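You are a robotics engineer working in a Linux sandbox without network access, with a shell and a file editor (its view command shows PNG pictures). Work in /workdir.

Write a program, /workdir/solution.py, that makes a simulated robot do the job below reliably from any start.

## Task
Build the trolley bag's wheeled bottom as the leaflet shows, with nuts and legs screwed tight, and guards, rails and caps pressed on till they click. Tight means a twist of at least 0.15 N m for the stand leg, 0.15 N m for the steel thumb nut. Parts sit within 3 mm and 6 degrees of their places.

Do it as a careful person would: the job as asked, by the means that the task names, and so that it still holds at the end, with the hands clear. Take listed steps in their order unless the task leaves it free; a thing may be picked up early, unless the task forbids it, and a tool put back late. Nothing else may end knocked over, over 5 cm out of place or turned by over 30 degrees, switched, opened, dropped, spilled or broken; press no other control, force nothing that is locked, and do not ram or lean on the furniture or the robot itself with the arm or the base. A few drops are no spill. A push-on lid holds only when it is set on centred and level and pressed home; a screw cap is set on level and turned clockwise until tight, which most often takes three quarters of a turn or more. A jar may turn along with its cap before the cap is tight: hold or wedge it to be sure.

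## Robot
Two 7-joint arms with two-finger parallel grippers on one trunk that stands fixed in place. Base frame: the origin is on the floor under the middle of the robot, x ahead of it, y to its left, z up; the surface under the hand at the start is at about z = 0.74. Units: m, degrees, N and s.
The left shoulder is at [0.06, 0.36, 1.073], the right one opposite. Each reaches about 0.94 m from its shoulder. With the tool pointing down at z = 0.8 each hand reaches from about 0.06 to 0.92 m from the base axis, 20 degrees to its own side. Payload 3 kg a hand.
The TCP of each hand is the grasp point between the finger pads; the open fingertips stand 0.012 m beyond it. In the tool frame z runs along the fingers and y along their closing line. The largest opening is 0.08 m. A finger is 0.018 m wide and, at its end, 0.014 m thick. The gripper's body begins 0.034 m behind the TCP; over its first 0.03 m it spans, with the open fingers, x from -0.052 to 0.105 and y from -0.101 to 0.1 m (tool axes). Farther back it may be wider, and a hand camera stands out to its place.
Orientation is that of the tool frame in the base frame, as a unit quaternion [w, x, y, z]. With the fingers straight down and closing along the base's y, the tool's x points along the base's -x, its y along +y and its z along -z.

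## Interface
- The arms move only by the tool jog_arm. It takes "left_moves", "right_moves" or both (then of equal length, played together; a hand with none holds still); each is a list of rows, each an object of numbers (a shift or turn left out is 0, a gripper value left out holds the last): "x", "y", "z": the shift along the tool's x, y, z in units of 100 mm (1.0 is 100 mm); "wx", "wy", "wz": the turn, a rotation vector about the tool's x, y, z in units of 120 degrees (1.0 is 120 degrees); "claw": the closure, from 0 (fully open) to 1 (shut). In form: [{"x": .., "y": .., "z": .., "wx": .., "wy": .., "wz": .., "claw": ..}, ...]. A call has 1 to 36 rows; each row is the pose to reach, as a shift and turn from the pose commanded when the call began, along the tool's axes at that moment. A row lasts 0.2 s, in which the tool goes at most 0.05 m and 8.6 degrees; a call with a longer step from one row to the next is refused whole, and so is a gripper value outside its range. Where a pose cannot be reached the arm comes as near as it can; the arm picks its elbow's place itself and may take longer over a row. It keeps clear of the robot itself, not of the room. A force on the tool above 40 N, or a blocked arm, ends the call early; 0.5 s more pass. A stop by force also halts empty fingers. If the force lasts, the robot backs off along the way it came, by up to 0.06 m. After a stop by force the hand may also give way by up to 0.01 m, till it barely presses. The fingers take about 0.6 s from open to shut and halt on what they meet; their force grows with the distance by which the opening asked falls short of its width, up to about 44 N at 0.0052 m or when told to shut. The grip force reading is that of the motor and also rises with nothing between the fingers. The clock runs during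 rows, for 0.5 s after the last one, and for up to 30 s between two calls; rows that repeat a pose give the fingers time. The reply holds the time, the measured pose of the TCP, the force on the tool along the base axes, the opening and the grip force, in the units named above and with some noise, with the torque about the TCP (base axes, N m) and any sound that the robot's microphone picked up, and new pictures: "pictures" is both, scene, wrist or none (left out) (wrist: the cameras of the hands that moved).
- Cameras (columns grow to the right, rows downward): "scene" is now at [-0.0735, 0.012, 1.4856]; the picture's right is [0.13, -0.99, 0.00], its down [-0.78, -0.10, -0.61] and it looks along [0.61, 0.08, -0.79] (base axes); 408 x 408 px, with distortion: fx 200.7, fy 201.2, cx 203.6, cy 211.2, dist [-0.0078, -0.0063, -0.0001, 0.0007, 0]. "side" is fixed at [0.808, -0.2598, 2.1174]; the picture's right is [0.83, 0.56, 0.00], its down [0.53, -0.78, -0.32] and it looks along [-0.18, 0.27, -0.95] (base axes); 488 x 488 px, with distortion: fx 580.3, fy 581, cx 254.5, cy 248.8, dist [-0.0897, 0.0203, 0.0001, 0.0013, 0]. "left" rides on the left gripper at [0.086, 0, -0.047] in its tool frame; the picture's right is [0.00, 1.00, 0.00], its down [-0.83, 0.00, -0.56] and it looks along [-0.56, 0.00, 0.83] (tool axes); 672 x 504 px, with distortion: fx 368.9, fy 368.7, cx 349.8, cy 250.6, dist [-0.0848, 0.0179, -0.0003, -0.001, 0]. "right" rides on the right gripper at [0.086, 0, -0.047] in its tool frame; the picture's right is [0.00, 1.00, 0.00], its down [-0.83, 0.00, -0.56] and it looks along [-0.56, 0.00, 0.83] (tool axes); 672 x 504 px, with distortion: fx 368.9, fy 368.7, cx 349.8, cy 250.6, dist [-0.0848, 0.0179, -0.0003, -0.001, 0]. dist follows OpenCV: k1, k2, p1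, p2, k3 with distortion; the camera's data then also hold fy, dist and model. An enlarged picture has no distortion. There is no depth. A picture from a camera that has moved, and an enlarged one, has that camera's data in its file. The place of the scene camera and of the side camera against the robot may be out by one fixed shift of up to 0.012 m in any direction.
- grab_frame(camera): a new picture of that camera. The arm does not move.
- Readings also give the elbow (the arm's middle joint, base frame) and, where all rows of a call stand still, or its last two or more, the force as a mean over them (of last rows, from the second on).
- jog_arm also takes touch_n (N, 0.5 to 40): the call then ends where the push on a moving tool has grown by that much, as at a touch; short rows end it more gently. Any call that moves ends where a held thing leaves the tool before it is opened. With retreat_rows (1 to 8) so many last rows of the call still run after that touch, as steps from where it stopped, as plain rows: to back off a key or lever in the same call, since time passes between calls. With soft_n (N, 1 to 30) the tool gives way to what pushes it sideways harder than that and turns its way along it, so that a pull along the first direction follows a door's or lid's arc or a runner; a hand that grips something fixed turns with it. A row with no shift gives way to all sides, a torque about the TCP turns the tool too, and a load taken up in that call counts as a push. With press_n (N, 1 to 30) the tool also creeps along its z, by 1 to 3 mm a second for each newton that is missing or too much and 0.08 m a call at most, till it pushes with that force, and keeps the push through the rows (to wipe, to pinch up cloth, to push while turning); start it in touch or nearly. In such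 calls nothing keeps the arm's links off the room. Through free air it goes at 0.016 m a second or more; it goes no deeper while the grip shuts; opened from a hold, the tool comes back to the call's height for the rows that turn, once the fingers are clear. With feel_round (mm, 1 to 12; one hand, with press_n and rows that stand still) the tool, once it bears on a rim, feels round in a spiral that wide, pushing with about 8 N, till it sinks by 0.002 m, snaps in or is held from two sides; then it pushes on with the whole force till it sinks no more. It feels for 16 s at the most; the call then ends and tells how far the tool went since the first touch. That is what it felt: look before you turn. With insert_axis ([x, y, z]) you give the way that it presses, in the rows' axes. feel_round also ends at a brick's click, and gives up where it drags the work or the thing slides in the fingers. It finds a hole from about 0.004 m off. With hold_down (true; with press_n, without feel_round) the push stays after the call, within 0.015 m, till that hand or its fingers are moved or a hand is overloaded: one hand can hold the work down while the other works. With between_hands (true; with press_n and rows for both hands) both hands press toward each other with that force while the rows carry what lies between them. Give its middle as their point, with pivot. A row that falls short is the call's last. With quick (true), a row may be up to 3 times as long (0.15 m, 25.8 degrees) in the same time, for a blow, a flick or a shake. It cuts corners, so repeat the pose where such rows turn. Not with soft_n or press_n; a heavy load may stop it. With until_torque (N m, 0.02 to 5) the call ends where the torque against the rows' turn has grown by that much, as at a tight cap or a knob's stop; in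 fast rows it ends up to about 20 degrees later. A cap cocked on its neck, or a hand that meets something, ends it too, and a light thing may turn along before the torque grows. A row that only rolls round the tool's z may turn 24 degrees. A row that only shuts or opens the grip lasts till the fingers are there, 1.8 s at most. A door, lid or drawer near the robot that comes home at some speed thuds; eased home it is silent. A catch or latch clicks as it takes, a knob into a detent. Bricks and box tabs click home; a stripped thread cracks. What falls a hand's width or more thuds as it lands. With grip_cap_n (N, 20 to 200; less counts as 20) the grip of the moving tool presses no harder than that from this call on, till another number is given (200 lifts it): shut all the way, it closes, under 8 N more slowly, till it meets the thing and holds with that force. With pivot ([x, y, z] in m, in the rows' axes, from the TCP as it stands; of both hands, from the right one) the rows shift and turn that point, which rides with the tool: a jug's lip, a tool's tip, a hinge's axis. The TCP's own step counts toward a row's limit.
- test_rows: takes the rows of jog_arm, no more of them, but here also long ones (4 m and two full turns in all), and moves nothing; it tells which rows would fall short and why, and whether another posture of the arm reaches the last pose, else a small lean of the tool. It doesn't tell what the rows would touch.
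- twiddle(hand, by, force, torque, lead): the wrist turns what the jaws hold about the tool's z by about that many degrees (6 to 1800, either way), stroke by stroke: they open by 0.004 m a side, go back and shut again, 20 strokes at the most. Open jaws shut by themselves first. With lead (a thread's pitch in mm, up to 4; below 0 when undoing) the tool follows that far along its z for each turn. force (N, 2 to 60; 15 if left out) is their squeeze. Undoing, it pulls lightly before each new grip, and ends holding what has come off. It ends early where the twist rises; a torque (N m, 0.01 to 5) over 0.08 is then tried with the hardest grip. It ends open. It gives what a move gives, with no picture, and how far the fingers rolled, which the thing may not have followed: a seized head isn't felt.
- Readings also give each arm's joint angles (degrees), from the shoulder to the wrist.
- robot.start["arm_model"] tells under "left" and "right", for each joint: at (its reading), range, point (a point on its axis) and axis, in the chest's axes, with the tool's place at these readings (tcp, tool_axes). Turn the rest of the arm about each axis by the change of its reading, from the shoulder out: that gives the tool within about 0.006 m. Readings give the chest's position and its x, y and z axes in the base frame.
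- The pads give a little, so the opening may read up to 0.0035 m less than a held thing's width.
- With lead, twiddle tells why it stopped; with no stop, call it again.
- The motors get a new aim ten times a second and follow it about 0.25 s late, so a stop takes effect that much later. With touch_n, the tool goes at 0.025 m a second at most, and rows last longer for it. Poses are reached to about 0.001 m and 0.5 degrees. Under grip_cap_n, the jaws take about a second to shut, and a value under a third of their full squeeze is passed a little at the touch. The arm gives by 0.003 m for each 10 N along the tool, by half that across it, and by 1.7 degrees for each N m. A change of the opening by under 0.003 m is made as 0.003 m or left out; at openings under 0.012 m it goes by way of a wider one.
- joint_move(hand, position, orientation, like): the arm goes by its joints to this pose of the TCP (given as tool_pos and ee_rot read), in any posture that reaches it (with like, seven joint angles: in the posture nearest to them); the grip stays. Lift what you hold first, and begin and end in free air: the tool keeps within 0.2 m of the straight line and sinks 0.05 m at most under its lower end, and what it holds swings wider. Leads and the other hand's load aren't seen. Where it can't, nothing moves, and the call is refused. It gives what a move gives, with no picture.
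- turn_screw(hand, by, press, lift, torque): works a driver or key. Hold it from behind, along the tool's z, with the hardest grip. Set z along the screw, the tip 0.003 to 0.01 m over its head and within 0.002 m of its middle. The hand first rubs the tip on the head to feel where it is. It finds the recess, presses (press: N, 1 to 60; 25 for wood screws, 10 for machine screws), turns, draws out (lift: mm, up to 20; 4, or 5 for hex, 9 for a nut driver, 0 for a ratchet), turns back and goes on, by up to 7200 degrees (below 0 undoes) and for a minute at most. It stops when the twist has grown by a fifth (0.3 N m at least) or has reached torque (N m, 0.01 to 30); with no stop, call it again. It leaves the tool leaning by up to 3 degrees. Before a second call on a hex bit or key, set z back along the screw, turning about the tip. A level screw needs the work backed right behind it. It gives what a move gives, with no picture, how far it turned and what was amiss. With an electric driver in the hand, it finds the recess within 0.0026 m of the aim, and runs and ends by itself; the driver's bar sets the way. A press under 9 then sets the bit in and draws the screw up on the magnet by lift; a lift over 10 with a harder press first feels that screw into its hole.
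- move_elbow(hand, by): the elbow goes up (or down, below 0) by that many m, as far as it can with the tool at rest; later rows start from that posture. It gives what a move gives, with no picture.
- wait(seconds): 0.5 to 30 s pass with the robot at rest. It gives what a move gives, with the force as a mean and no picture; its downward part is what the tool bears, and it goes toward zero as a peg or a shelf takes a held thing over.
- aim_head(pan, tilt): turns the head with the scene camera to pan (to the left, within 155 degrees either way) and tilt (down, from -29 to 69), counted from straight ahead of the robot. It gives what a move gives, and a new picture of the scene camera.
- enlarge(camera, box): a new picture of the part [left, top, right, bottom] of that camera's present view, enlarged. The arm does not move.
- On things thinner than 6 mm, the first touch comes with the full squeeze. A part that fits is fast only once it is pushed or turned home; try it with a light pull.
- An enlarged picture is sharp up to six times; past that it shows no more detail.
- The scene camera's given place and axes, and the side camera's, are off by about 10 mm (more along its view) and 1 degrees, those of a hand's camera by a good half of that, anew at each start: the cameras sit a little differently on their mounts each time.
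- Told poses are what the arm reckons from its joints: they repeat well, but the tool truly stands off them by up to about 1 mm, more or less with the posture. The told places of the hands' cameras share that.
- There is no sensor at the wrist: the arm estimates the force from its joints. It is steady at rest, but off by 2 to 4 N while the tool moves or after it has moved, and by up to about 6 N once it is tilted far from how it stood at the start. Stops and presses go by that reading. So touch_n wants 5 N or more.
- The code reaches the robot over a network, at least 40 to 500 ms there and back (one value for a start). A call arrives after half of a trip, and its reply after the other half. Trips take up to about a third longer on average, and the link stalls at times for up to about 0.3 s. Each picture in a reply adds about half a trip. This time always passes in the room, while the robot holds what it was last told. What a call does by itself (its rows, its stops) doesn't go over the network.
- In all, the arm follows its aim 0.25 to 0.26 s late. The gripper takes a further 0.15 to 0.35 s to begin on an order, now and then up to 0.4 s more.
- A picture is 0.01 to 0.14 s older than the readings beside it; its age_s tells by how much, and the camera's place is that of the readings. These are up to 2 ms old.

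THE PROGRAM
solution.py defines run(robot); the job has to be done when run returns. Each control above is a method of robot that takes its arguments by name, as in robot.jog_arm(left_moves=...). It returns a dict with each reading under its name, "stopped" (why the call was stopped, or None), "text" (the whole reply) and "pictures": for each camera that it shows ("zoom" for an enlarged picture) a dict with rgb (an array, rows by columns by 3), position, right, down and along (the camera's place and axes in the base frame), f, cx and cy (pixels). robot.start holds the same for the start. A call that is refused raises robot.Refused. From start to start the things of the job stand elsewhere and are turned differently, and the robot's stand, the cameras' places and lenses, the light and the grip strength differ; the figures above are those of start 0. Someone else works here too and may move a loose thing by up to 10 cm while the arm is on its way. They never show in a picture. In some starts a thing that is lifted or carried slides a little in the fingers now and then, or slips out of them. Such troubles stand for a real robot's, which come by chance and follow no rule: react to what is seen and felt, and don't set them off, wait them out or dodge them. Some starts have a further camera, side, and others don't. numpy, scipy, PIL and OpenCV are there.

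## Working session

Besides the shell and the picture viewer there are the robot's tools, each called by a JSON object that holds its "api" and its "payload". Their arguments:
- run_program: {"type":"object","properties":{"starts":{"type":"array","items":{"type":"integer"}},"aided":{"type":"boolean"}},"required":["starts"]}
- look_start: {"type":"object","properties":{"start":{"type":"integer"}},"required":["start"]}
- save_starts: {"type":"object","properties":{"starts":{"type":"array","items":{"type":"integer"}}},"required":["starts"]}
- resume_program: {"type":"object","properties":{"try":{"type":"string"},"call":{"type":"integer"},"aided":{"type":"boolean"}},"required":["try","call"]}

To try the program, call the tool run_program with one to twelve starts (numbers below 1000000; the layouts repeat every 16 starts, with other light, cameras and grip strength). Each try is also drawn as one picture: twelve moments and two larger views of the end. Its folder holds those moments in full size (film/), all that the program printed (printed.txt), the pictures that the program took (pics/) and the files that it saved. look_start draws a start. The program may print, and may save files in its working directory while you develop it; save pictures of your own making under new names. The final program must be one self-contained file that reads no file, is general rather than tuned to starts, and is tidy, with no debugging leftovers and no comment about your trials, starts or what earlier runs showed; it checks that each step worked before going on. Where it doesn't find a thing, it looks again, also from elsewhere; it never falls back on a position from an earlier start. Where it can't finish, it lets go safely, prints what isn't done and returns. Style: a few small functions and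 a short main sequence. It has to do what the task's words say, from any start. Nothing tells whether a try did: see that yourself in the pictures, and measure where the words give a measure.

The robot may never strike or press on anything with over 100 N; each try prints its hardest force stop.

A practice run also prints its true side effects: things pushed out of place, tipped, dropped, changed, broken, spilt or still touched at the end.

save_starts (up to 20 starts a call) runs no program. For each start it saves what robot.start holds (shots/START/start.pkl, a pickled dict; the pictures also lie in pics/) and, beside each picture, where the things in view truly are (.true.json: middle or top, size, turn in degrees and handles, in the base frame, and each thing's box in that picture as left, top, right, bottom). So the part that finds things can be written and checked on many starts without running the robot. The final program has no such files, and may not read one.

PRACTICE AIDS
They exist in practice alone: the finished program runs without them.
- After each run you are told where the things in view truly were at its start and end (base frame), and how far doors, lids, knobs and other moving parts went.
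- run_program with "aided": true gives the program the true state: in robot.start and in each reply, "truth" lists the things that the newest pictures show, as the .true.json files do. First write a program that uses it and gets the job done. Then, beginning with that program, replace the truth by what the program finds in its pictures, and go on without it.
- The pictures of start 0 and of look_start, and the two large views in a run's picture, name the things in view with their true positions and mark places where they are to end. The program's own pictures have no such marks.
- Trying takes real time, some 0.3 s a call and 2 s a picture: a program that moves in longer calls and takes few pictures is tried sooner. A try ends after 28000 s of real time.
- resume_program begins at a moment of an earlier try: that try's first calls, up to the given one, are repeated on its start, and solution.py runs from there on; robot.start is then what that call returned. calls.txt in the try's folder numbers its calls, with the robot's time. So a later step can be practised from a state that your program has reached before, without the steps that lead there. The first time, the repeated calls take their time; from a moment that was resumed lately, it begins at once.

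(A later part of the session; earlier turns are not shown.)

View /workdir/v/a.png

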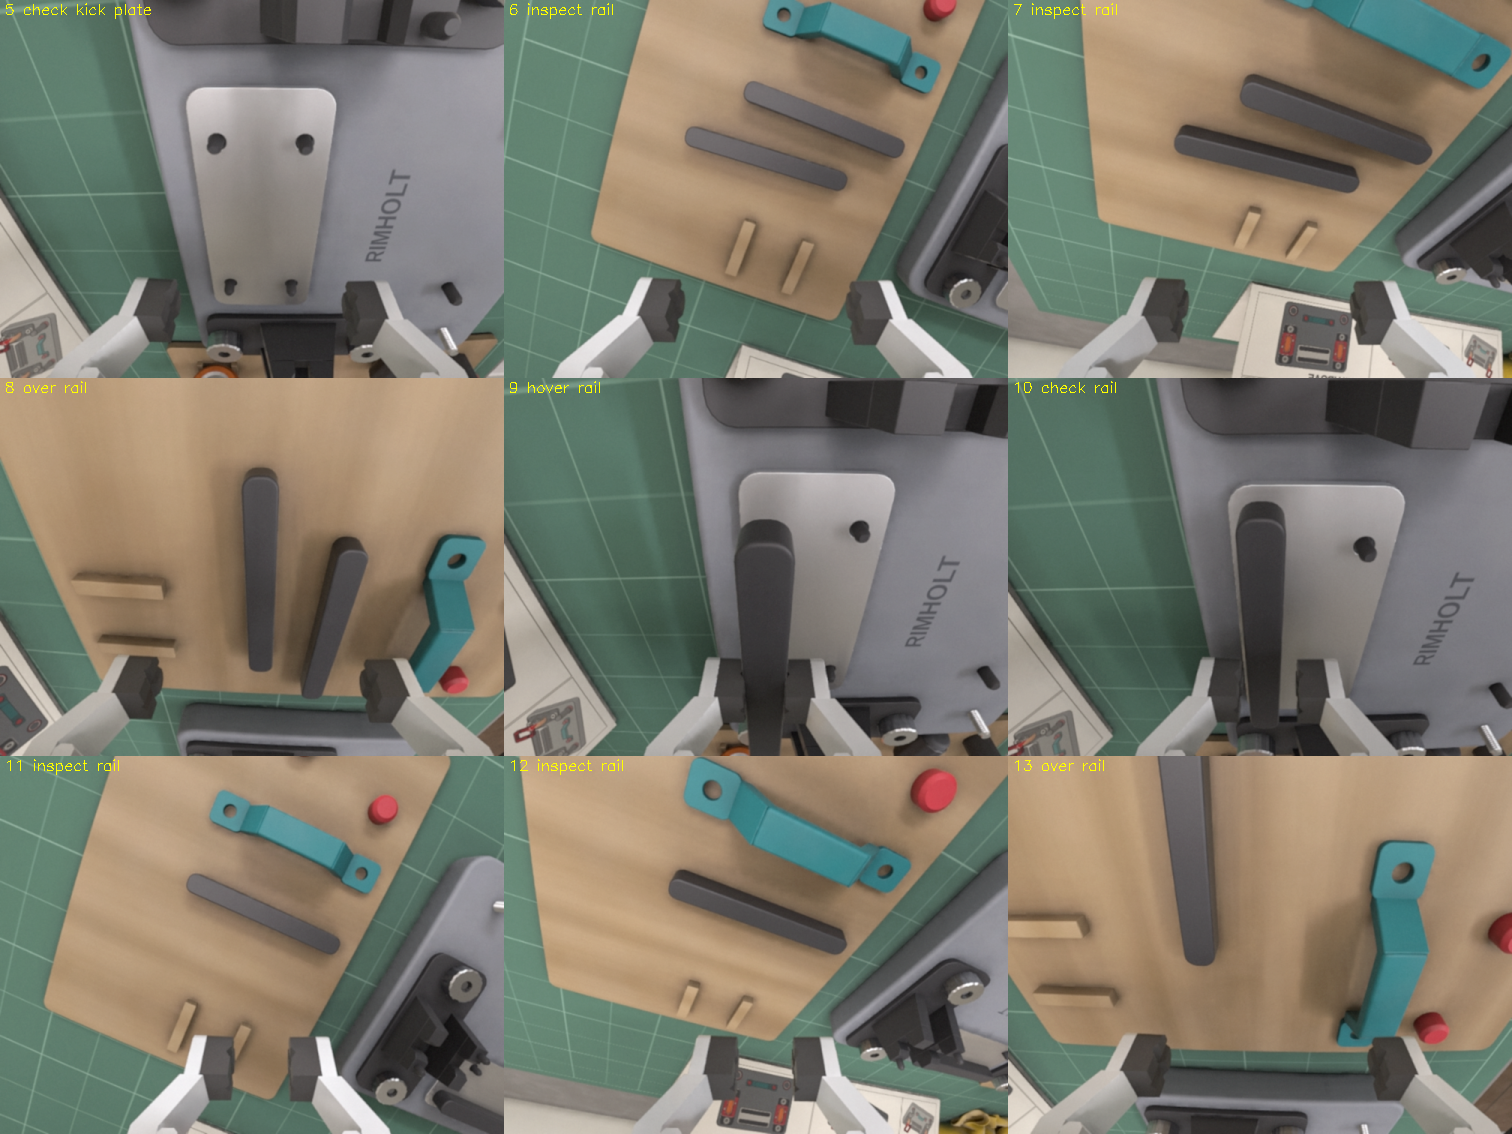

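```bash
cd /workdir && ls && wc -l src/*.py && cat src/a_geometry.py src/b_parts.py
```

```text
build.py
cal0.py
cal1.pkl
cal1.py
cal2.pkl
cal2.py
cal2b.pkl
cal3.py
cal9.pkl
cal9b.pkl
col.py
data
e0.py
e1.py
e2.py
e3.py
e4.py
exp_head.py
geo.py
lib0.py
m.py
mont.py
ortho.py
pf.py
pfit.py
pics
rs.py
runs
shots
show.py
sl.sh
sol.py
solution.py
src
start0
t1.py
t10.py
t11.py
t12.py
t13.py
t14.py
t15.py
t16.py
t17.py
t18.py
t19.py
t2.py
t3.py
t4.py
t5.py
t6.py
t7.py
t8.py
t9.py
v
  153 src/a_geometry.py
  125 src/b_parts.py
  434 src/c_vision.py
  125 src/d_motion.py
  122 src/e_plan.py
  303 src/f_job.py
   50 src/z_dev.py
 1312 total
"""Builds the wheeled bottom of a trolley bag with two arms.

Every part is a small model of convex solids. The hand cameras find a part by its colour and
outline and measure it by its edges; a planner picks the arm and grasp, and sets the part down
on the way where it has to be turned over or passed on. Lengths are in m unless marked as mm.
"""
from copy import copy
from dataclasses import dataclass, replace
from functools import lru_cache
from itertools import product

import cv2
import numpy as np
from numpy.linalg import inv, norm
from scipy.optimize import least_squares
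from scipy.spatial import ConvexHull
from scipy.spatial.transform import Rotation

MM = 0.001
TABLE = 0.74


# ---------------------------------------------------------------- geometry

def shift(x=0.0, y=0.0, z=0.0):
    T = np.eye(4)
    T[:3, 3] = x, y, z
    return T


def twist(v):
    """The pose given by a shift v[:3] and a rotation vector v[3:]."""
    T = shift(*v[:3])
    T[:3, :3] = cv2.Rodrigues(np.array(v[3:], float))[0]
    return T


def untwist(T):
    return np.r_[T[:3, 3], Rotation.from_matrix(T[:3, :3]).as_rotvec()]


def turn(axis, degrees):
    return twist(np.eye(6)[3 + "xyz".index(axis)] * np.radians(degrees))


def about(point, T):
    """The motion T, made about a point instead of the origin."""
    return shift(*point) @ T @ shift(*-np.asarray(point))


def apply(T, points):
    return np.asarray(points) @ T[:3, :3].T + T[:3, 3]


def angle(a, b):
    return np.degrees(np.arctan2(norm(np.cross(a, b)), np.dot(a, b)))


def ring(r, z, x=0, y=0, n=32):
    a = np.arange(n) * 2 * np.pi / n
    return np.c_[x + r * np.cos(a), y + r * np.sin(a), np.full(n, z)]


def lathe(*profile, x=0, y=0, n=32):
    return np.vstack([ring(r, z, x, y, n) for r, z in profile])


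def slab(length, width, r, z0, z1, x=0):
    """A plate with rounded corners."""
    a = np.radians(np.add.outer(np.arange(4) * 90, np.linspace(0, 90, 6))).ravel()
    u = x + np.repeat([1, -1, -1, 1], 6) * (length / 2 - r) + r * np.cos(a)
    v = np.repeat([1, 1, -1, -1], 6) * (width / 2 - r) + r * np.sin(a)
    return np.vstack([np.c_[u, v, np.full(24, z)] for z in (z0, z1)])


def prism(profile, y0, y1):
    return np.array([(x, y, z) for x, z in profile for y in (y0, y1)], float)


def box(x0, x1, y0, y1, z0, z1):
    return prism(product((x0, x1), (z0, z1)), y0, y1)


def lattice(x0, x1, y0, y1, z0, z1, step):
    """Points on the faces of a box."""
    axes = [np.linspace(a, b, int(np.ceil((b - a) / step)) + 1) for a, b in ((x0, x1), (y0, y1), (z0, z1))]
    points = np.array(list(product(*axes)))
    return points[((points == (x0, y0, z0)) | (points == (x1, y1, z1))).any(1)]


def pin(x, y, r, z0, z1):
    return lathe((r, z0), (r, z1 - 2), (r - 1, z1), x=x, y=y, n=16)


def paired(*solids):
    """The solids together with their copies half a turn about z."""
    return [s * (k, k, 1) for s in solids for k in (1, -1)]


class Shape:
    """Convex solids and circles (x, y, z, radius, facing), all in mm, with points along their edges.

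    Shiny solids take up room, but their outline is not relied on.
    """

    def __init__(self, solids, circles=(), shiny=(), step=2.5):
        hulls = [ConvexHull(np.asarray(s, float) * MM) for s in [*solids, *shiny]]
        self.solids = [h.points[h.vertices] for h in hulls]
        self.planes = [np.unique(h.equations.round(7), axis=0) for h in hulls]
        self.corners = np.vstack(self.solids)
        self.middle = (self.corners.min(0) + self.corners.max(0)) / 2
        rows = np.array([row for h in hulls[:len(solids)] for row in self.edge_points(h, step * MM)])
        rows = rows[~self.seams(rows[:, :3], rows[:, 6:9], rows[:, 9:])]
        rims = [np.r_[(p * r + (x, y, z)) * MM, np.cross((0, 0, 1), p) * r * MM * np.pi / 8, 0, 0, up, 0, 0, up]
                for x, y, z, r, up in circles for p in ring(1, 0, n=16)]
        self.points, self.spans, self.left, self.right = np.split(np.vstack([rows, *rims]), 4, axis=1)
        self.sharp = (np.sum(self.left * self.right, 1) < 0.8) | (np.arange(len(self.points)) >= len(rows))

    @staticmethod
    def edge_points(hull, step):
        """Rows of a point, the piece of edge it stands for, and the normals of the two faces there."""
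        for face, neighbours in enumerate(hull.neighbors):
            for k, other in enumerate(neighbours):
                left, right = hull.equations[[face, other], :3]
                if face < other and left @ right < 0.9999:
                    a, b = hull.points[np.delete(hull.simplices[face], k)]
                    n = max(1, round(norm(b - a) / step))
                    yield from (np.r_[a + (b - a) * (i + 0.5) / n, (b - a) / n, left, right] for i in range(n))

    def holds(self, points):
        return np.any([(points @ p[:, :3].T + p[:, 3]).max(1) < 0 for p in self.planes], axis=0)

    def seams(self, points, left, right):
        """Which edge points lie where two solids join without a crease."""
        across = 0.3 * MM * (left - right)
        return (self.holds(points + across) | self.holds(points - across)) & ~self.holds(
            points + 0.3 * MM * (left + right))

    def hides(self, points, eye, grow=-0.1 * MM):
        hidden = np.zeros(len(points), bool)
        for p in self.planes:
            near, far = points @ p[:, :3].T + p[:, 3] - grow, p[:, :3] @ eye + p[:, 3] - grow
            t = near / (near - far + 1e-12)
            hidden |= np.where(near > far, t, 0).max(1).clip(0) < np.where(near < far, t, 1).min(1).clip(None, 1)
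        return hidden

    def visible(self, eye):
        """The indices of the outline and crease points that show from the eye."""
        sight = eye - self.points
        left, right = np.sum(sight * self.left, 1) > 0, np.sum(sight * self.right, 1) > 0
        i = np.flatnonzero((left != right) | (left & self.sharp))
        return i[~self.hides(self.points[i], eye)]


# ---------------------------------------------------------------- the kit (mm)

SIGNS = list(product((1, -1), repeat=2))
LEG_STUDS = [(-76, 108), (-76, -108)]
CRADLE_STUDS = [(x, y) for y in (108, -108) for x in (87, -13)]
HANDLE_PINS = [(-58, 54), (-58, -54)]
RAIL_PINS = [(x, y) for x in (80, 44) for y in (45, -45)]
BASE_HEIGHT, BOARD_HEIGHT = 27.7 * MM, 8 * MM

STUDS = [(x, y, 17.9) for x, y in LEG_STUDS] + [(x, y, 13.9) for x, y in CRADLE_STUDS]
BASE = Shape([np.vstack([slab(214.5 - 2 * d, 289.5 - 2 * d, 17.8 - d, -24.5, -z, x=1.8)
                         for d, z in ((0, 3.9), (0.52, 1.95), (1.95, 0.52), (3.9, 0))])]
             + [pin(x, y, 3.9, 0, 13) for x, y in HANDLE_PINS] + [pin(x, y, 2.9, 0, 11.5) for x, y in RAIL_PINS],
             [(x, y, z, 3, 1) for x, y, z in STUDS], [pin(x, y, 4, 0, z - 0.1) for x, y, z in STUDS], step=4)

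HORN = [(4.6, 29.1), (19.8, 29.1), (17.5, 40.4), (7.1, 40.4), (4.6, 36.4)]
CRADLE = Shape([slab(128, 52, 10, 0, 5)] + paired(
    prism([(-26, 4), (26, 4), (19.8, 29.1), (-19.8, 29.1)], 12.5, 22.5), prism(HORN, 12.5, 22.5),
    prism(HORN, -22.5, -12.5), pin(-12.5, 18, 2.7, 40.4, 48.5)), [(x, 0, 5, 4.7, 1) for x in (50, -50)])
NUT = Shape([lathe((12.5, 0), (12.5, 11), (11.7, 12))], [(0, 0, 12, 4.2, 1), (0, 0, 0, 4.2, -1)])
PLATE = Shape([slab(134, 58, 8, 0, 4)], [(45 * a, 18 * b, 4, 3.7, 1) for a, b in SIGNS])
RAIL = Shape([slab(123, 14, 5.8, 0, 12.5)], [(x, 0, 0, 3, -1) for x in (45, -45)])
HANDLE = Shape([box(-28, 28, -9.7, 9.7, 19.6, 27.2)] + paired(
    slab(26, 24, 5, 0, 4.3, x=54), prism([(28, 27.2), (25, 19.6), (42.4, 4.3), (35.4, 0.5)], -9.7, 9.7)),
    [(x, 0, 4.3, 4.7, 1) for x in (54, -54)])
CAP = Shape([lathe((9.4, 0), (9.4, 9.9), (7.1, 12.5))], [(0, 0, 0, 4, -1)])
COLLAR = Shape([lathe((18, 0), (18, 7.3), (16.5, 8.8))], [(0, 0, 8.8, 4.6, 1), (0, 0, 0, 4.6, -1)])
LEG = Shape([lathe((13.8, 0), (13.8, 44.2)), lathe((12.5, 44.2), (12.5, 49.5), (11.7, 51.5), (9.7, 52.3))],
            [(0, 0, 0, 4.3, -1)])
WHEEL = Shape([lathe(*[(r, k * z) for k in (1, -1) for r, z in ((27, 4.7), (25.9, 6.8), (23.2, 10.4))]),
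               lathe((3.3, -22), (3.3, 22), n=16)], [(0, 0, 10.4 * k, 18, k) for k in (1, -1)])
GUARD = Shape(paired(slab(72, 52, 8, 0, 8.5).clip((-36, 12.5, 0)), box(28.3, 36, -12.5, 12.5, 0, 8.5)),
              [(-12.5 * k, 18 * k, z, 3, up) for k in (1, -1) for z, up in ((8.5, 1), (0, -1))])


@dataclass(eq=False)
class Kind:
    """A kind of part and how it is handled."""
    name: str
    shape: Shape
    colour: str
    rests: tuple  # the rolls about its x axis in which it can lie; it is mounted in the first
    holds: tuple  # ways to grip it: (height of the contact, closing direction, width, fingertips' overlap past it)
    lead: float  # how far above its seat it meets what guides it
    round: bool = False
    finish: str = ""
    thumbs: tuple = ()  # places on its top where a fingertip presses it home
    drop: float = 0  # how far above its seat it may be let go


KINDS = {k.name: k for k in (
    Kind("cradle", CRADLE, "grey", (0, 90, 180), ((25, 0, 45, 9),), 14),
    Kind("nut", NUT, "grey", (0, 90), ((6, 0, 24.6, 3),), 9, True, "screw"),
    Kind("kick plate", PLATE, "grey", (0,), ((2, 0, 58, 5),), 11.5, drop=4),
    Kind("rail", RAIL, "grey", (0, 90, 180), ((6.5, 0, 14, 5),), 7.5, False, "click", ((45, 0, 12.5), (-45, 0, 12.5))),
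    Kind("handle", HANDLE, "teal", (0, 90), ((23.5, 0, 19.4, 9),), 13),
    Kind("cap", CAP, "red", (0, 90, 180), ((6, 0, 18.8, 4.5),), 8.7, True, "click", ((0, 0, 12.5),)),
    Kind("collar", COLLAR, "red", (0, 90, 180), ((4.4, 0, 36, 3.4),), 18, True),
    Kind("leg", LEG, "grey", (0, 90, 180), ((36, 0, 27.6, 9),), 9, True, "screw"),
    Kind("wheel", WHEEL, "orange", (90, 30), ((21, 0, 20.8, 6),), 19, True, drop=2),
    Kind("guard", GUARD, "red", (0, 180), ((4.3, 0, 52, 3.3), (4.3, 90, 72, 3.3)), 19, False, "click",
         ((-12.5, 22, 8.5), (12.5, -22, 8.5))))}
SHELL = Kind("base", BASE, "grey", (0,), (), 0)


@dataclass(eq=False)
class Part:
    kind: Kind
    pose: np.ndarray
    trust: float = 1.0

    @property
    def shape(self):
        return self.kind.shape

    @property
    def middle(self):
        return apply(self.pose, self.shape.middle)


def tilt(kind, T):
    """How far a part is from standing as it does when mounted."""
    return angle((T @ turn("x", -kind.rests[0]))[:3, 2], (0, 0, 1))


def leaflet():
    """The parts in the order of the leaflet, each with its pose in the base's axes."""
    def at(name, spots, z, yaw=0):
        kind = KINDS[name]
        return [Part(kind, shift(x * MM, y * MM, z * MM) @ turn("z", yaw) @ turn("x", kind.rests[0])) for x, y in spots]

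    cradles = [(37, 108), (37, -108)]
    return (at("cradle", cradles, 0) + at("nut", CRADLE_STUDS, 5) + at("kick plate", [(62, 0)], 0, 90)
            + at("rail", [(80, 0), (44, 0)], 4, 90) + at("handle", [(-58, 0)], 0, 90) + at("cap", HANDLE_PINS, 4.3)
            + at("collar", LEG_STUDS, 0) + at("leg", LEG_STUDS, 8.8) + at("wheel", cradles, 32.4)
            + at("guard", cradles, 40.4))


# ---------------------------------------------------------------- the hand (mm, tool axes)

def fingers(opening, spare=0):
    """The shape of the two fingers at an opening given in m."""
    y, w = opening / MM / 2, 9.5 + spare
    tip = box(-w, w, y - spare, y + 14 + spare, -9, 12 + spare)
    shank = np.vstack([box(-w, w, y + 8, y + 14 + spare, -9, 8), box(-w - 2, w + 2, y + 10, y + 27 + spare, -36, -29)])
    return Shape(paired(tip, shank), step=99)


@lru_cache(maxsize=None)
def hand_points(width):
    """Points all over the hand, with its fingers opened to pass a thing of this width in mm."""
    y = min(width / 2 + 3.5, 40)
    finger = [lattice(-9, 9, y, y + 14, -9, 12, 2), lattice(-10, 10, y + 8, y + 19, -19, -9, 4),
              lattice(-11, 11, y + 10, y + 26, -34, -19, 4)]
    body = [lattice(-23, 23, -103, 103, -110, -33.5, 7), lattice(-54, -22, -19, 19, -84, -41, 7),
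            lattice(78, 108, -24, 24, -85, -49, 7), lattice(-48, 48, -48, 48, -200, -110, 12),
            lattice(-65, 65, -65, 65, -280, -160, 16)]
    return np.vstack(paired(*finger) + body) * MM


PADS = Shape([box(-9.35, 8.15, 40.3 * k, 49.85 * k, -4.7, 10.65) for k in (1, -1)], step=1)
DOWN = turn("y", 180)
CAMERA = shift(0.086, 0, -0.047) @ turn("y", -34.22) @ turn("z", 90)
```

```bash
cd /workdir && cat src/c_vision.py
```

```text
# ---------------------------------------------------------------- seeing

# Colours as (log red/green, log blue/green), counted from the colour of the mat.
COLOURS = {"mat": (0, 0), "board": (0.52, -0.07), "grey": (0.35, 0.17), "red": (1.2, 0.23), "orange": (0.95, -0.42),
           "teal": (-0.25, 0.2), "yellow": (0.5, -0.8)}
WIDE = (14, 12, 9, 6, 4, 3, 2, 2)
LEVEL = TABLE + 12 * MM
LEAFLET_SLOPE = 1.75
CELL = 1.5 * MM
ORIGIN = np.array([0.1, -0.78])
GRID = np.stack(np.meshgrid(np.arange(720), np.arange(1040), indexing="ij"), -1) * CELL + ORIGIN


def cells(points):
    """The grid cells under the points, as an index for any map of the table."""
    ij = np.rint((np.asarray(points)[..., :2] - ORIGIN) / CELL).astype(int).clip(0, np.array(GRID.shape[:2]) - 1)
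    return ij[..., 0], ij[..., 1]


def disc(radius):
    return cv2.getStructuringElement(cv2.MORPH_ELLIPSE, (2 * round(radius / CELL) + 1,) * 2)


def grown(mask, by):
    """A mask with its border moved out, or in for a length below 0."""
    return (cv2.dilate if by > 0 else cv2.erode)(mask.astype(np.uint8), disc(abs(by))) > 0


def blur(image, sigma):
    return cv2.GaussianBlur(image.astype(np.float32), (0, 0), sigma)


def camera_pose(picture):
    T = shift(*picture["position"])
    T[:3, :3] = Rotation.from_matrix(np.c_[picture["right"], picture["down"], picture["along"]]).as_matrix()
    return T


class View:
    """A picture with its camera's pose, and the things (shape, pose) known to stand in front of others."""

    def __init__(self, picture, screens=()):
        self.pose = self.told = camera_pose(picture)
        self.focal = np.array([picture["f"], picture["fy"]])
        self.centre, self.distortion = np.array([picture["cx"], picture["cy"]]), picture["dist"]
        self.screens = list(screens)
        self.rgb = picture["rgb"]
        self.image = blur(np.sqrt(self.rgb + 10.0), 0.8)
        self.grain = 2 * np.median(norm(self.image[:, 2:] - self.image[:, :-2], axis=2)) + 0.1

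    @property
    def eye(self):
        return self.pose[:3, 3]

    def behind(self, things):
        """The same view with more things in front."""
        view = copy(self)
        view.screens = self.screens + things
        return view

    def unscreened(self):
        view = copy(self)
        view.screens = []
        return view

    def pixels(self, points):
        """Where points given in the camera's axes appear."""
        x, y = (points[:, :2] / points[:, 2:].clip(MM)).clip(-1.3, 1.3).T
        k1, k2, p1, p2, _ = self.distortion
        r = x * x + y * y
        g = 1 + k1 * r + k2 * r * r
        bent = np.c_[x * g + 2 * p1 * x * y + p2 * (r + 2 * x * x), y * g + 2 * p2 * x * y + p1 * (r + 2 * y * y)]
        return bent * self.focal + self.centre

    def project(self, points):
        return self.pixels(apply(inv(self.pose), points))

    def inside(self, uv):
        return ((uv > 2) & (uv < np.array(self.rgb.shape[1::-1]) - 3)).all(-1)

    def outline(self, shape, T):
        """The edge points of a thing that show: in its own axes, as pixels, their normals and lengths."""
        i = shape.visible(apply(inv(T), self.eye))
        for other, S in self.screens:
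            i = i[~other.hides(apply(inv(S) @ T, shape.points[i]), apply(inv(S), self.eye), 1.2 * MM)]
        uv = self.project(apply(T, shape.points[i]))
        along = 10 * (self.project(apply(T, shape.points[i] + shape.spans[i] / 10)) - uv)
        length = norm(along, axis=1) + 1e-9
        keep = self.inside(uv)
        return shape.points[i][keep], uv[keep], (along[:, ::-1] * (-1, 1) / length[:, None])[keep], length[keep]

    def edges(self, uv, normal, reach):
        """How far along each normal the nearest strong edge lies, and its clearness from 0 to 1."""
        if not len(uv):
            return np.zeros(0), np.zeros(0)
        k = np.arange(-reach - 1, reach + 1.01, 0.5)
        at = (uv[:, None] + k[:, None] * normal[:, None]).astype(np.float32)
        line = cv2.remap(self.image, at, None, cv2.INTER_CUBIC, borderMode=cv2.BORDER_REPLICATE)
        g = norm(line[:, 2:] - line[:, :-2], axis=2)
        peak = (g[:, 1:-1] >= g[:, 2:]) & (g[:, 1:-1] > g[:, :-2])
        j = np.argmax(peak * np.sqrt(g[:, 1:-1]) * np.exp(-(k[2:-2] / reach) ** 2), 1) + 1
        a, b, c = (g[np.arange(len(uv)), j + d] for d in (-1, 0, 1))
        offset = k[j + 1] + (0.25 * (a - c) / np.minimum(a - 2 * b + c, -1e-6)).clip(-0.5, 0.5)
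        return offset, peak.any(1) * b * b / (b * b + self.grain ** 2)

    def agreement(self, shape, T):
        """The share of a thing's outline that the picture bears out, and that outline's length in pixels."""
        _, uv, normal, length = self.outline(shape, T)
        offset, clear = self.edges(uv, normal, 2)
        return length @ (clear * np.exp(-offset ** 2 / 1.5)) / (length.sum() + 10), length.sum()

    def slide(self, shape, T, reach, across=(0, 0, 1)):
        """The pose shifted in a plane, by up to reach pixels, to where its outline fits best."""
        _, uv, normal, length = self.outline(shape, T)
        gx, gy = (cv2.Sobel(self.image, -1, *d, scale=1 / 8) for d in ((1, 0), (0, 1)))
        maps = []
        for a in np.arange(8) * np.pi / 8:
            g = np.sum((gx * np.cos(a) + gy * np.sin(a)) ** 2, 2)
            maps.append(np.pad(blur(g / (g + 4 * self.grain ** 2), 1), reach))
        votes = np.zeros((2 * reach + 1,) * 2)
        for (u, v), n, w in zip(np.rint(uv).astype(int), normal, length):
            votes += w * maps[round(np.arctan2(n[1], n[0]) * 8 / np.pi) % 8][v:v + len(votes), u:u + len(votes)]
        step = np.array(np.unravel_index(votes.argmax(), votes.shape))[::-1] - reach if len(uv) else np.zeros(2)
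        sight = apply(T, shape.middle) - self.eye
        moved = sight + self.pose[:3, :2] @ (step / self.focal) * (sight @ self.pose[:3, 2])
        return shift(*moved * (sight @ across) / (moved @ across) - sight) @ T

    def colour_map(self, white, z):
        """The colour's index (-1 where unseen) and the brightness of each cell of the plane at height z."""
        logs = np.log(blur(self.rgb, 0.9) + 6)
        chroma = logs[..., [0, 2]] - logs[..., 1:2] - white
        index = np.argmin([norm(chroma - c, axis=2) for c in COLOURS.values()], 0).astype(np.float32)
        for shape, T in self.screens:
            for solid in shape.solids:
                polygon = cv2.convexHull(self.project(apply(T, solid)).astype(np.int32))
                cv2.fillConvexPoly(index, polygon, -1)
                cv2.polylines(index, [polygon], True, -1, 7)
        at = self.project(np.c_[GRID.reshape(-1, 2), np.full(GRID.size // 2, z)]).reshape(GRID.shape).astype(np.float32)
        return (cv2.remap(index, at, None, cv2.INTER_NEAREST, borderValue=-1),
                cv2.remap(logs.mean(2), at, None, cv2.INTER_LINEAR))


def mat_colour(view):
    """The chroma of the green mat in this camera, which serves as its white balance."""
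    logs = np.log(blur(view.rgb, 1.5) + 6).reshape(-1, 3)
    chroma = logs[:, [0, 2]] - logs[:, 1:2]
    centre = np.array([-0.38, -0.12])
    for radius in (0.25, 0.15, 0.1):
        near = norm(chroma - centre, axis=1) < radius
        centre = np.median(chroma[near], 0) if near.any() else centre
    return centre


def adjust(sights, spread, reaches):
    """Fits numbers x, each within about its spread, till shapes lie on the pictures' edges.

    sights(x) lists triples of a view, a shape and that shape's pose in the camera's axes.
    """
    spread = np.asarray(spread, float)
    x = np.zeros(len(spread))
    for reach in reaches:
        found = []
        for view, shape, T in sights(x):
            points, uv, normal, length = view.outline(shape, view.pose @ T)
            offset, clear = view.edges(uv, normal, reach)
            found.append((points, uv + offset[:, None] * normal, normal, clear * np.minimum(length, 5) / 5))

        def misses(x):
            return np.concatenate([np.sum((view.pixels(apply(T, points)) - edge) * normal, 1)
                                   for (view, _, T), (points, edge, normal, _) in zip(sights(x), found)])

        miss = misses(x)
        slope = np.stack([(misses(x + 1e-3 * d) - miss) * 1e3 for d in np.diag(spread)], 1)
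        step = np.zeros(len(x))
        for scale in (reach, reach / 2, reach / 4):
            weight = np.concatenate([f[3] for f in found]) / (1 + ((miss + slope @ step) / scale) ** 2) / scale ** 2
            step = -np.linalg.solve(slope.T * weight @ slope + np.eye(len(x)), slope.T * weight @ miss + x / spread)
        x = x + step * spread
    return x


def fit(shape, T, views, spread, reaches=(5, 4, 3, 2, 2), axes=None):
    """The pose near T that matches the views best; spread: mm along, then degrees about, the axes."""
    axes = shift(*apply(T, shape.middle)) if axes is None else axes

    def moved(x):
        return axes @ twist(x) @ inv(axes) @ T

    spread = np.r_[np.array(spread[:3]) * MM, np.radians(spread[3:])] + 1e-6
    return moved(adjust(lambda x: [(v, shape, inv(v.pose) @ moved(x)) for v in views], spread, reaches))


def levelled(T):
    """The nearest pose whose z axis is upright."""
    return shift(*T[:3, 3]) @ turn("z", np.degrees(np.arctan2(T[1, 0] - T[0, 1], T[0, 0] + T[1, 1])))


def hand_eye(views, base):
    """The error of a hand camera's mount, and the base's pose, from views of the base and the open fingers."""
    marks = np.array([(*p, 0) for p in LEG_STUDS + CRADLE_STUDS]) * MM
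    x, seen, base = np.zeros(12), [], levelled(base)
    spread = np.array([0.006] * 3 + [0.01] * 3 + [0.02] * 3 + [1e-5, 1e-5, 0.05])

    def misses(x):
        rows = [(apply(v.told @ twist(x[:6]) @ T, marks) - apply(base @ twist(x[6:]), marks)) / norm(T[:3, 3]) / 0.002
                for v, T in seen]
        return np.r_[np.ravel(rows), x / spread]

    for view in views:
        view.pose = view.told @ twist(x[:6])
        T = fit(BASE, view.slide(BASE, base @ twist(x[6:]), 30), [view], (10, 10, 10, 0.7, 0.7, 2), WIDE)
        seen.append((view, inv(view.pose) @ T))
        x = least_squares(misses, x, x_scale=spread, loss="soft_l1").x

    def sights(d):
        error = twist(x[:6] + d[:6])
        return ([(v, BASE, inv(v.told @ error) @ base @ twist(x[6:] + d[6:])) for v in views]
                + [(v.unscreened(), PADS, inv(CAMERA @ error)) for v in views])

    x = x + adjust(sights, spread, (6, 4, 3, 2, 2))
    return twist(x[:6]), base @ twist(x[6:])


def merit(part, views):
    """How much outline, in pixels, speaks for a part's pose; long parts are seldom found rolled over."""
    likely = 1 if part.kind.round or tilt(part.kind, part.pose) < 40 else 0.8
    return sum((likely * share - 0.3) * length for share, length in (v.agreement(part.shape, part.pose) for v in views))


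def resting(shape, roll, yaw, x, y, z):
    """The pose of a shape, rolled about its length and turned, that rests on height z with its middle at x, y."""
    T = turn("z", yaw) @ turn("x", roll)
    return shift(*(x, y) - apply(T, shape.middle)[:2], z - apply(T, shape.corners)[:, 2].min()) @ T


def shadow(shape, T, eye, z, border):
    """A shape's silhouette on the plane at height z, as a small mask and the grid cell of its corner."""
    solids = [apply(T, s) - eye for s in shape.solids]
    spots = [(eye[:2] + s[:, :2] * (z - eye[2]) / s[:, 2:] - ORIGIN) / CELL for s in solids]
    corner = np.vstack(spots).min(0).astype(int) - border
    mask = np.zeros(np.vstack(spots).max(0).astype(int) - corner + border + 2, np.uint8)
    for s in spots:
        cv2.fillConvexPoly(mask, cv2.convexHull(np.rint((s - corner)[:, ::-1] * 8).astype(np.int32)), 1, 8, 3)
    return mask, corner


def guesses(kind, blob, eye, z, ground):
    """Resting poses of a kind, as (score, pose), whose silhouette covers some of a blob and little else.

    The blob is a map with 1 inside, 0 outside and 0.5 where that cannot be told.
    """
    cell = np.argwhere(blob == 1)
    spot = cell.mean(0) * CELL + ORIGIN
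    border = max(3, round(0.1 * np.ptp(kind.shape.corners[:, 1]) / CELL))
    found = []
    for roll in kind.rests:
        tries = []
        for yaw in [0] if kind.round and roll % 180 == 0 else range(0, 180, 10):
            T = resting(kind.shape, roll, yaw, *spot, ground[cells(spot)])
            mask, corner = shadow(kind.shape, T, eye, z, border + 1)
            if mask.sum() > 2.5 * len(cell):
                continue
            rim = cv2.dilate(mask, disc(border * CELL)) - mask
            low = (cell.min(0) - np.array(mask.shape) // 2).clip(0)
            high = np.maximum(cell.max(0) + np.array(mask.shape) // 2, low + mask.shape)
            window = np.pad(blob, ((0, 300), (0, 300)))[low[0]:high[0], low[1]:high[1]].astype(np.float32)
            score = cv2.matchTemplate(window, np.float32(mask / mask.sum() - rim / rim.sum()), cv2.TM_CCORR)
            step = (low + np.unravel_index(score.argmax(), score.shape) - corner) * CELL
            at = spot + step * (eye[2] - apply(T, kind.shape.middle)[2]) / (eye[2] - z)
            tries += [(score.max(), resting(kind.shape, roll, yaw + flip, *at, ground[cells(at)]))
                      for flip in ((0, 180) if roll % 180 else (0,))]
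        found += sorted(tries, key=lambda t: -t[0])[:4 if roll % 180 else 2]
    return found


def blobs(mask, least):
    n, labels, stats, _ = cv2.connectedComponentsWithStats(
        cv2.morphologyEx(mask.astype(np.uint8), cv2.MORPH_OPEN, np.ones((2, 2)), anchor=(0, 0)))
    return [labels == k for k in range(1, n) if stats[k, 4] * CELL ** 2 > least]


def hull(mask):
    points = cv2.findNonZero(mask.astype(np.uint8))
    return mask if points is None else cv2.fillConvexPoly(mask.astype(np.uint8), cv2.convexHull(points), 1) > 0


def stamp(shape, T, eye, z):
    """A shape's silhouette on the plane at height z, as a map of the whole table."""
    mask, corner = shadow(shape, T, eye, z, 0)
    move = np.float32([[1, 0, corner[1]], [0, 1, corner[0]]])
    return cv2.warpAffine(mask, move, GRID.shape[1::-1], flags=cv2.INTER_NEAREST)


def find_base(view, white):
    """The pose of the base in a view from high up, or None."""
    z = TABLE + BASE_HEIGHT
    grey = view.colour_map(white, z)[0] == list(COLOURS).index("grey")
    grey = grown(grown(grey, -15 * MM), 15 * MM)
    floor = np.full(grey.shape, z + BASE.corners[:, 2].min())
    poses = [T @ turn("z", flip) for blob in blobs(grey, 0.03) for score, T in guesses(SHELL, blob, view.eye, z, floor)
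             if score > 0.6 for flip in (0, 180)]
    poses = [fit(BASE, T, [view], (20, 20, 10, 0.5, 0.5, 8), WIDE) for T in poses]
    best = max(poses, key=lambda T: merit(Part(SHELL, T), [view]), default=None)
    return best if poses and view.agreement(BASE, best)[0] > 0.35 else None


def tidied(kind, T):
    """The same pose, with a round part turned about its axis so that its x axis lies level."""
    if kind.round and abs(T[2, 2]) < 0.9999:
        return T @ turn("z", np.degrees(np.arctan2(-T[2, 0], T[2, 1])))
    return T


def identify(blob, kinds, view, ground):
    """The part that explains a blob best, or None."""
    tries = [(score, kind, T) for kind in kinds for score, T in guesses(kind, blob, view.eye, LEVEL, ground)]
    least = max([0.45] + [t[0] - 0.2 for t in tries])
    ranked = []
    for score, kind, T in (t for t in tries if t[0] > least):
        leans = [twist((0, 0, 0, *p)) for p in ring(0.4, 0, n=5)] if kind.round and T[2, 2] > 0.9 else []
        for lean in [np.eye(4)] + leans:
            S = fit(kind.shape, about(apply(T, kind.shape.middle), lean) @ T, [view], (4, 4, 2, 8, 8, 8))
            part = Part(kind, S, view.agreement(kind.shape, S)[0])
            ranked.append((merit(part, [view]) * score, part))
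    return max(ranked, key=lambda r: r[0])[1] if ranked else None


def detect(view, mask, unseen, unsure, kinds, ground):
    """The parts of these kinds that show whole in a view, given a mask of their colour on the table."""
    parts, todo = [], blobs(mask, 130 * MM ** 2)
    while todo:
        blob = todo.pop()
        part = identify(np.where(blob, 1, 0.5 * (unseen | unsure)), kinds, view, ground)
        if part and part.trust > 0.35:
            spot = grown(stamp(part.shape, part.pose, view.eye, LEVEL), 2 * CELL)
            parts += [part] if unseen[spot].mean() < 0.08 else []
            todo += blobs(blob & ~spot, 200 * MM ** 2) if spot[blob].mean() > 0.1 else []
    return parts


def raise_relief(heights, shape, T):
    """Enters the upper side of a shape into a map of heights."""
    for solid, planes in zip(shape.solids, shape.planes):
        i, j = cells(apply(T, solid))
        window = np.s_[i.min():i.max() + 1, j.min():j.max() + 1]
        p = planes @ inv(T)
        z = -(GRID[window] @ p[:, :2].T + p[:, 3] - 0.3 * MM) / np.where(abs(p[:, 2]) < 1e-6, 1e-6, p[:, 2])
        top, bottom = z[..., p[:, 2] > -1e-6].min(2), z[..., p[:, 2] <= -1e-6].max(2)
        heights[window] = np.maximum(heights[window], np.where(top > bottom, top - 0.3 * MM, 0))


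class Bench:
    """What is known of the table: the base, the boards, the loose parts and those that are mounted."""

    def __init__(self, base):
        self.base = base
        self.loose, self.mounted = [], []
        self.mat, self.board = np.zeros((2, *GRID.shape[:2]), bool)

    def things(self, without=None):
        """The base and the parts as (shape, pose); mounted parts keep their own poses in the base's axes."""
        placed = [(p, self.base @ p.pose) for p in self.mounted] + [(p, p.pose) for p in self.loose]
        return [(p.shape, T) for p, T in [(SHELL, self.base), *placed] if p is not without]

    def footprint(self, shape, T):
        return stamp(shape, T, T[:3, 3] + (0, 0, 99), TABLE)

    def boards(self):
        return [hull(blob) for blob in blobs(grown(grown(self.board & self.on_mat(), -3 * MM), 3 * MM), 0.02)]

    def on_mat(self):
        return hull(grown(self.mat, -4 * MM))

    def clutter(self):
        """Where something other than the kit, such as the leaflet, stands on the mat."""
        free = np.any([self.mat, *self.boards(), grown(self.footprint(BASE, self.base), 15 * MM)], 0)
        other = grown(grown(~free & self.on_mat(), 6 * MM), -6 * MM)
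        return grown(grown(other, -45 * MM), 62 * MM) & grown(grown(other, -10 * MM), 14 * MM)

    def ground(self):
        """The height of what a loose part would lie on, cell by cell."""
        return np.where(self.footprint(BASE, self.base), self.base[2, 3], TABLE + BOARD_HEIGHT * np.any(self.boards(), 0))

    def heights(self, without=None):
        """The height of everything on the table, cell by cell."""
        clutter = self.clutter()
        depth = cv2.dilate(np.cumsum(clutter, 0, np.float32), np.ones((1, 41))) * CELL
        heights = self.ground() + clutter * (LEAFLET_SLOPE * (depth - 8 * MM)).clip(0.02, 0.3)
        for shape, T in self.things(without):
            raise_relief(heights, shape, T)
        return heights

    def colours(self, view, white):
        """The view's colour map; the mat and the boards that it shows are remembered."""
        index, light = view.behind([(p.shape, self.base @ p.pose) for p in self.mounted]).colour_map(white, LEVEL)
        seen = {name: index == k for k, name in enumerate(COLOURS)}
        self.mat |= blur(seen["mat"], 2) > 0.6
        self.board |= blur(seen["board"], 2) > 0.6
        return seen, index < 0, light

    def near(self, part):
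        """The things that may hide some of a loose part."""
        return [(s, T) for s, T in self.things(without=part) if s is BASE or norm(T[:3, 3] - part.middle) < 0.13]

    def notice(self, view, white):
        """Brings the list of loose parts up to date with a view, where that is steep enough."""
        seen, unseen, light = self.colours(view, white)
        unseen |= norm(GRID - view.eye[:2], axis=2) > 1.15 * (view.eye[2] - LEVEL)
        base = stamp(BASE, self.base, view.eye, LEVEL)
        rim = grown(base, 3 * MM) & ~grown(base, -12 * MM)
        level = (light * 40).astype(np.uint8)
        stands_out = cv2.absdiff(level, cv2.medianBlur(level, 61)) > 8
        seen["grey"] &= self.on_mat() & ~rim & (stands_out | (base == 0))
        free = grown(self.on_mat(), 30 * MM) & ~self.clutter() & ~unseen
        rivals, kept, taken = [], [], np.zeros(free.shape, bool)
        for part in self.loose:
            spot = stamp(part.shape, part.pose, view.eye, LEVEL) > 0
            if unseen[spot].mean() > 0.08:
                kept.append(part)
                taken |= spot
            else:
                clear = view.behind(self.near(part))
                pose = fit(part.shape, part.pose, [clear], (3, 3, 1, 3, 3, 3))
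                rivals.append(Part(part.kind, pose, clear.agreement(part.shape, pose)[0]))
        for colour in sorted({k.colour for k in KINDS.values()}):
            alike = [k for k in KINDS.values() if k.colour == colour]
            rivals += detect(view, seen[colour] & free & ~taken, unseen, rim & (colour == "grey"), alike, self.ground())
        for part in sorted(rivals, key=lambda p: -merit(p, [view])):
            spot = stamp(part.shape, part.pose, view.eye, LEVEL) > 0
            if part.trust > 0.35 and taken[spot].mean() < 0.4:
                kept.append(part)
                taken |= spot
        self.loose = kept
```

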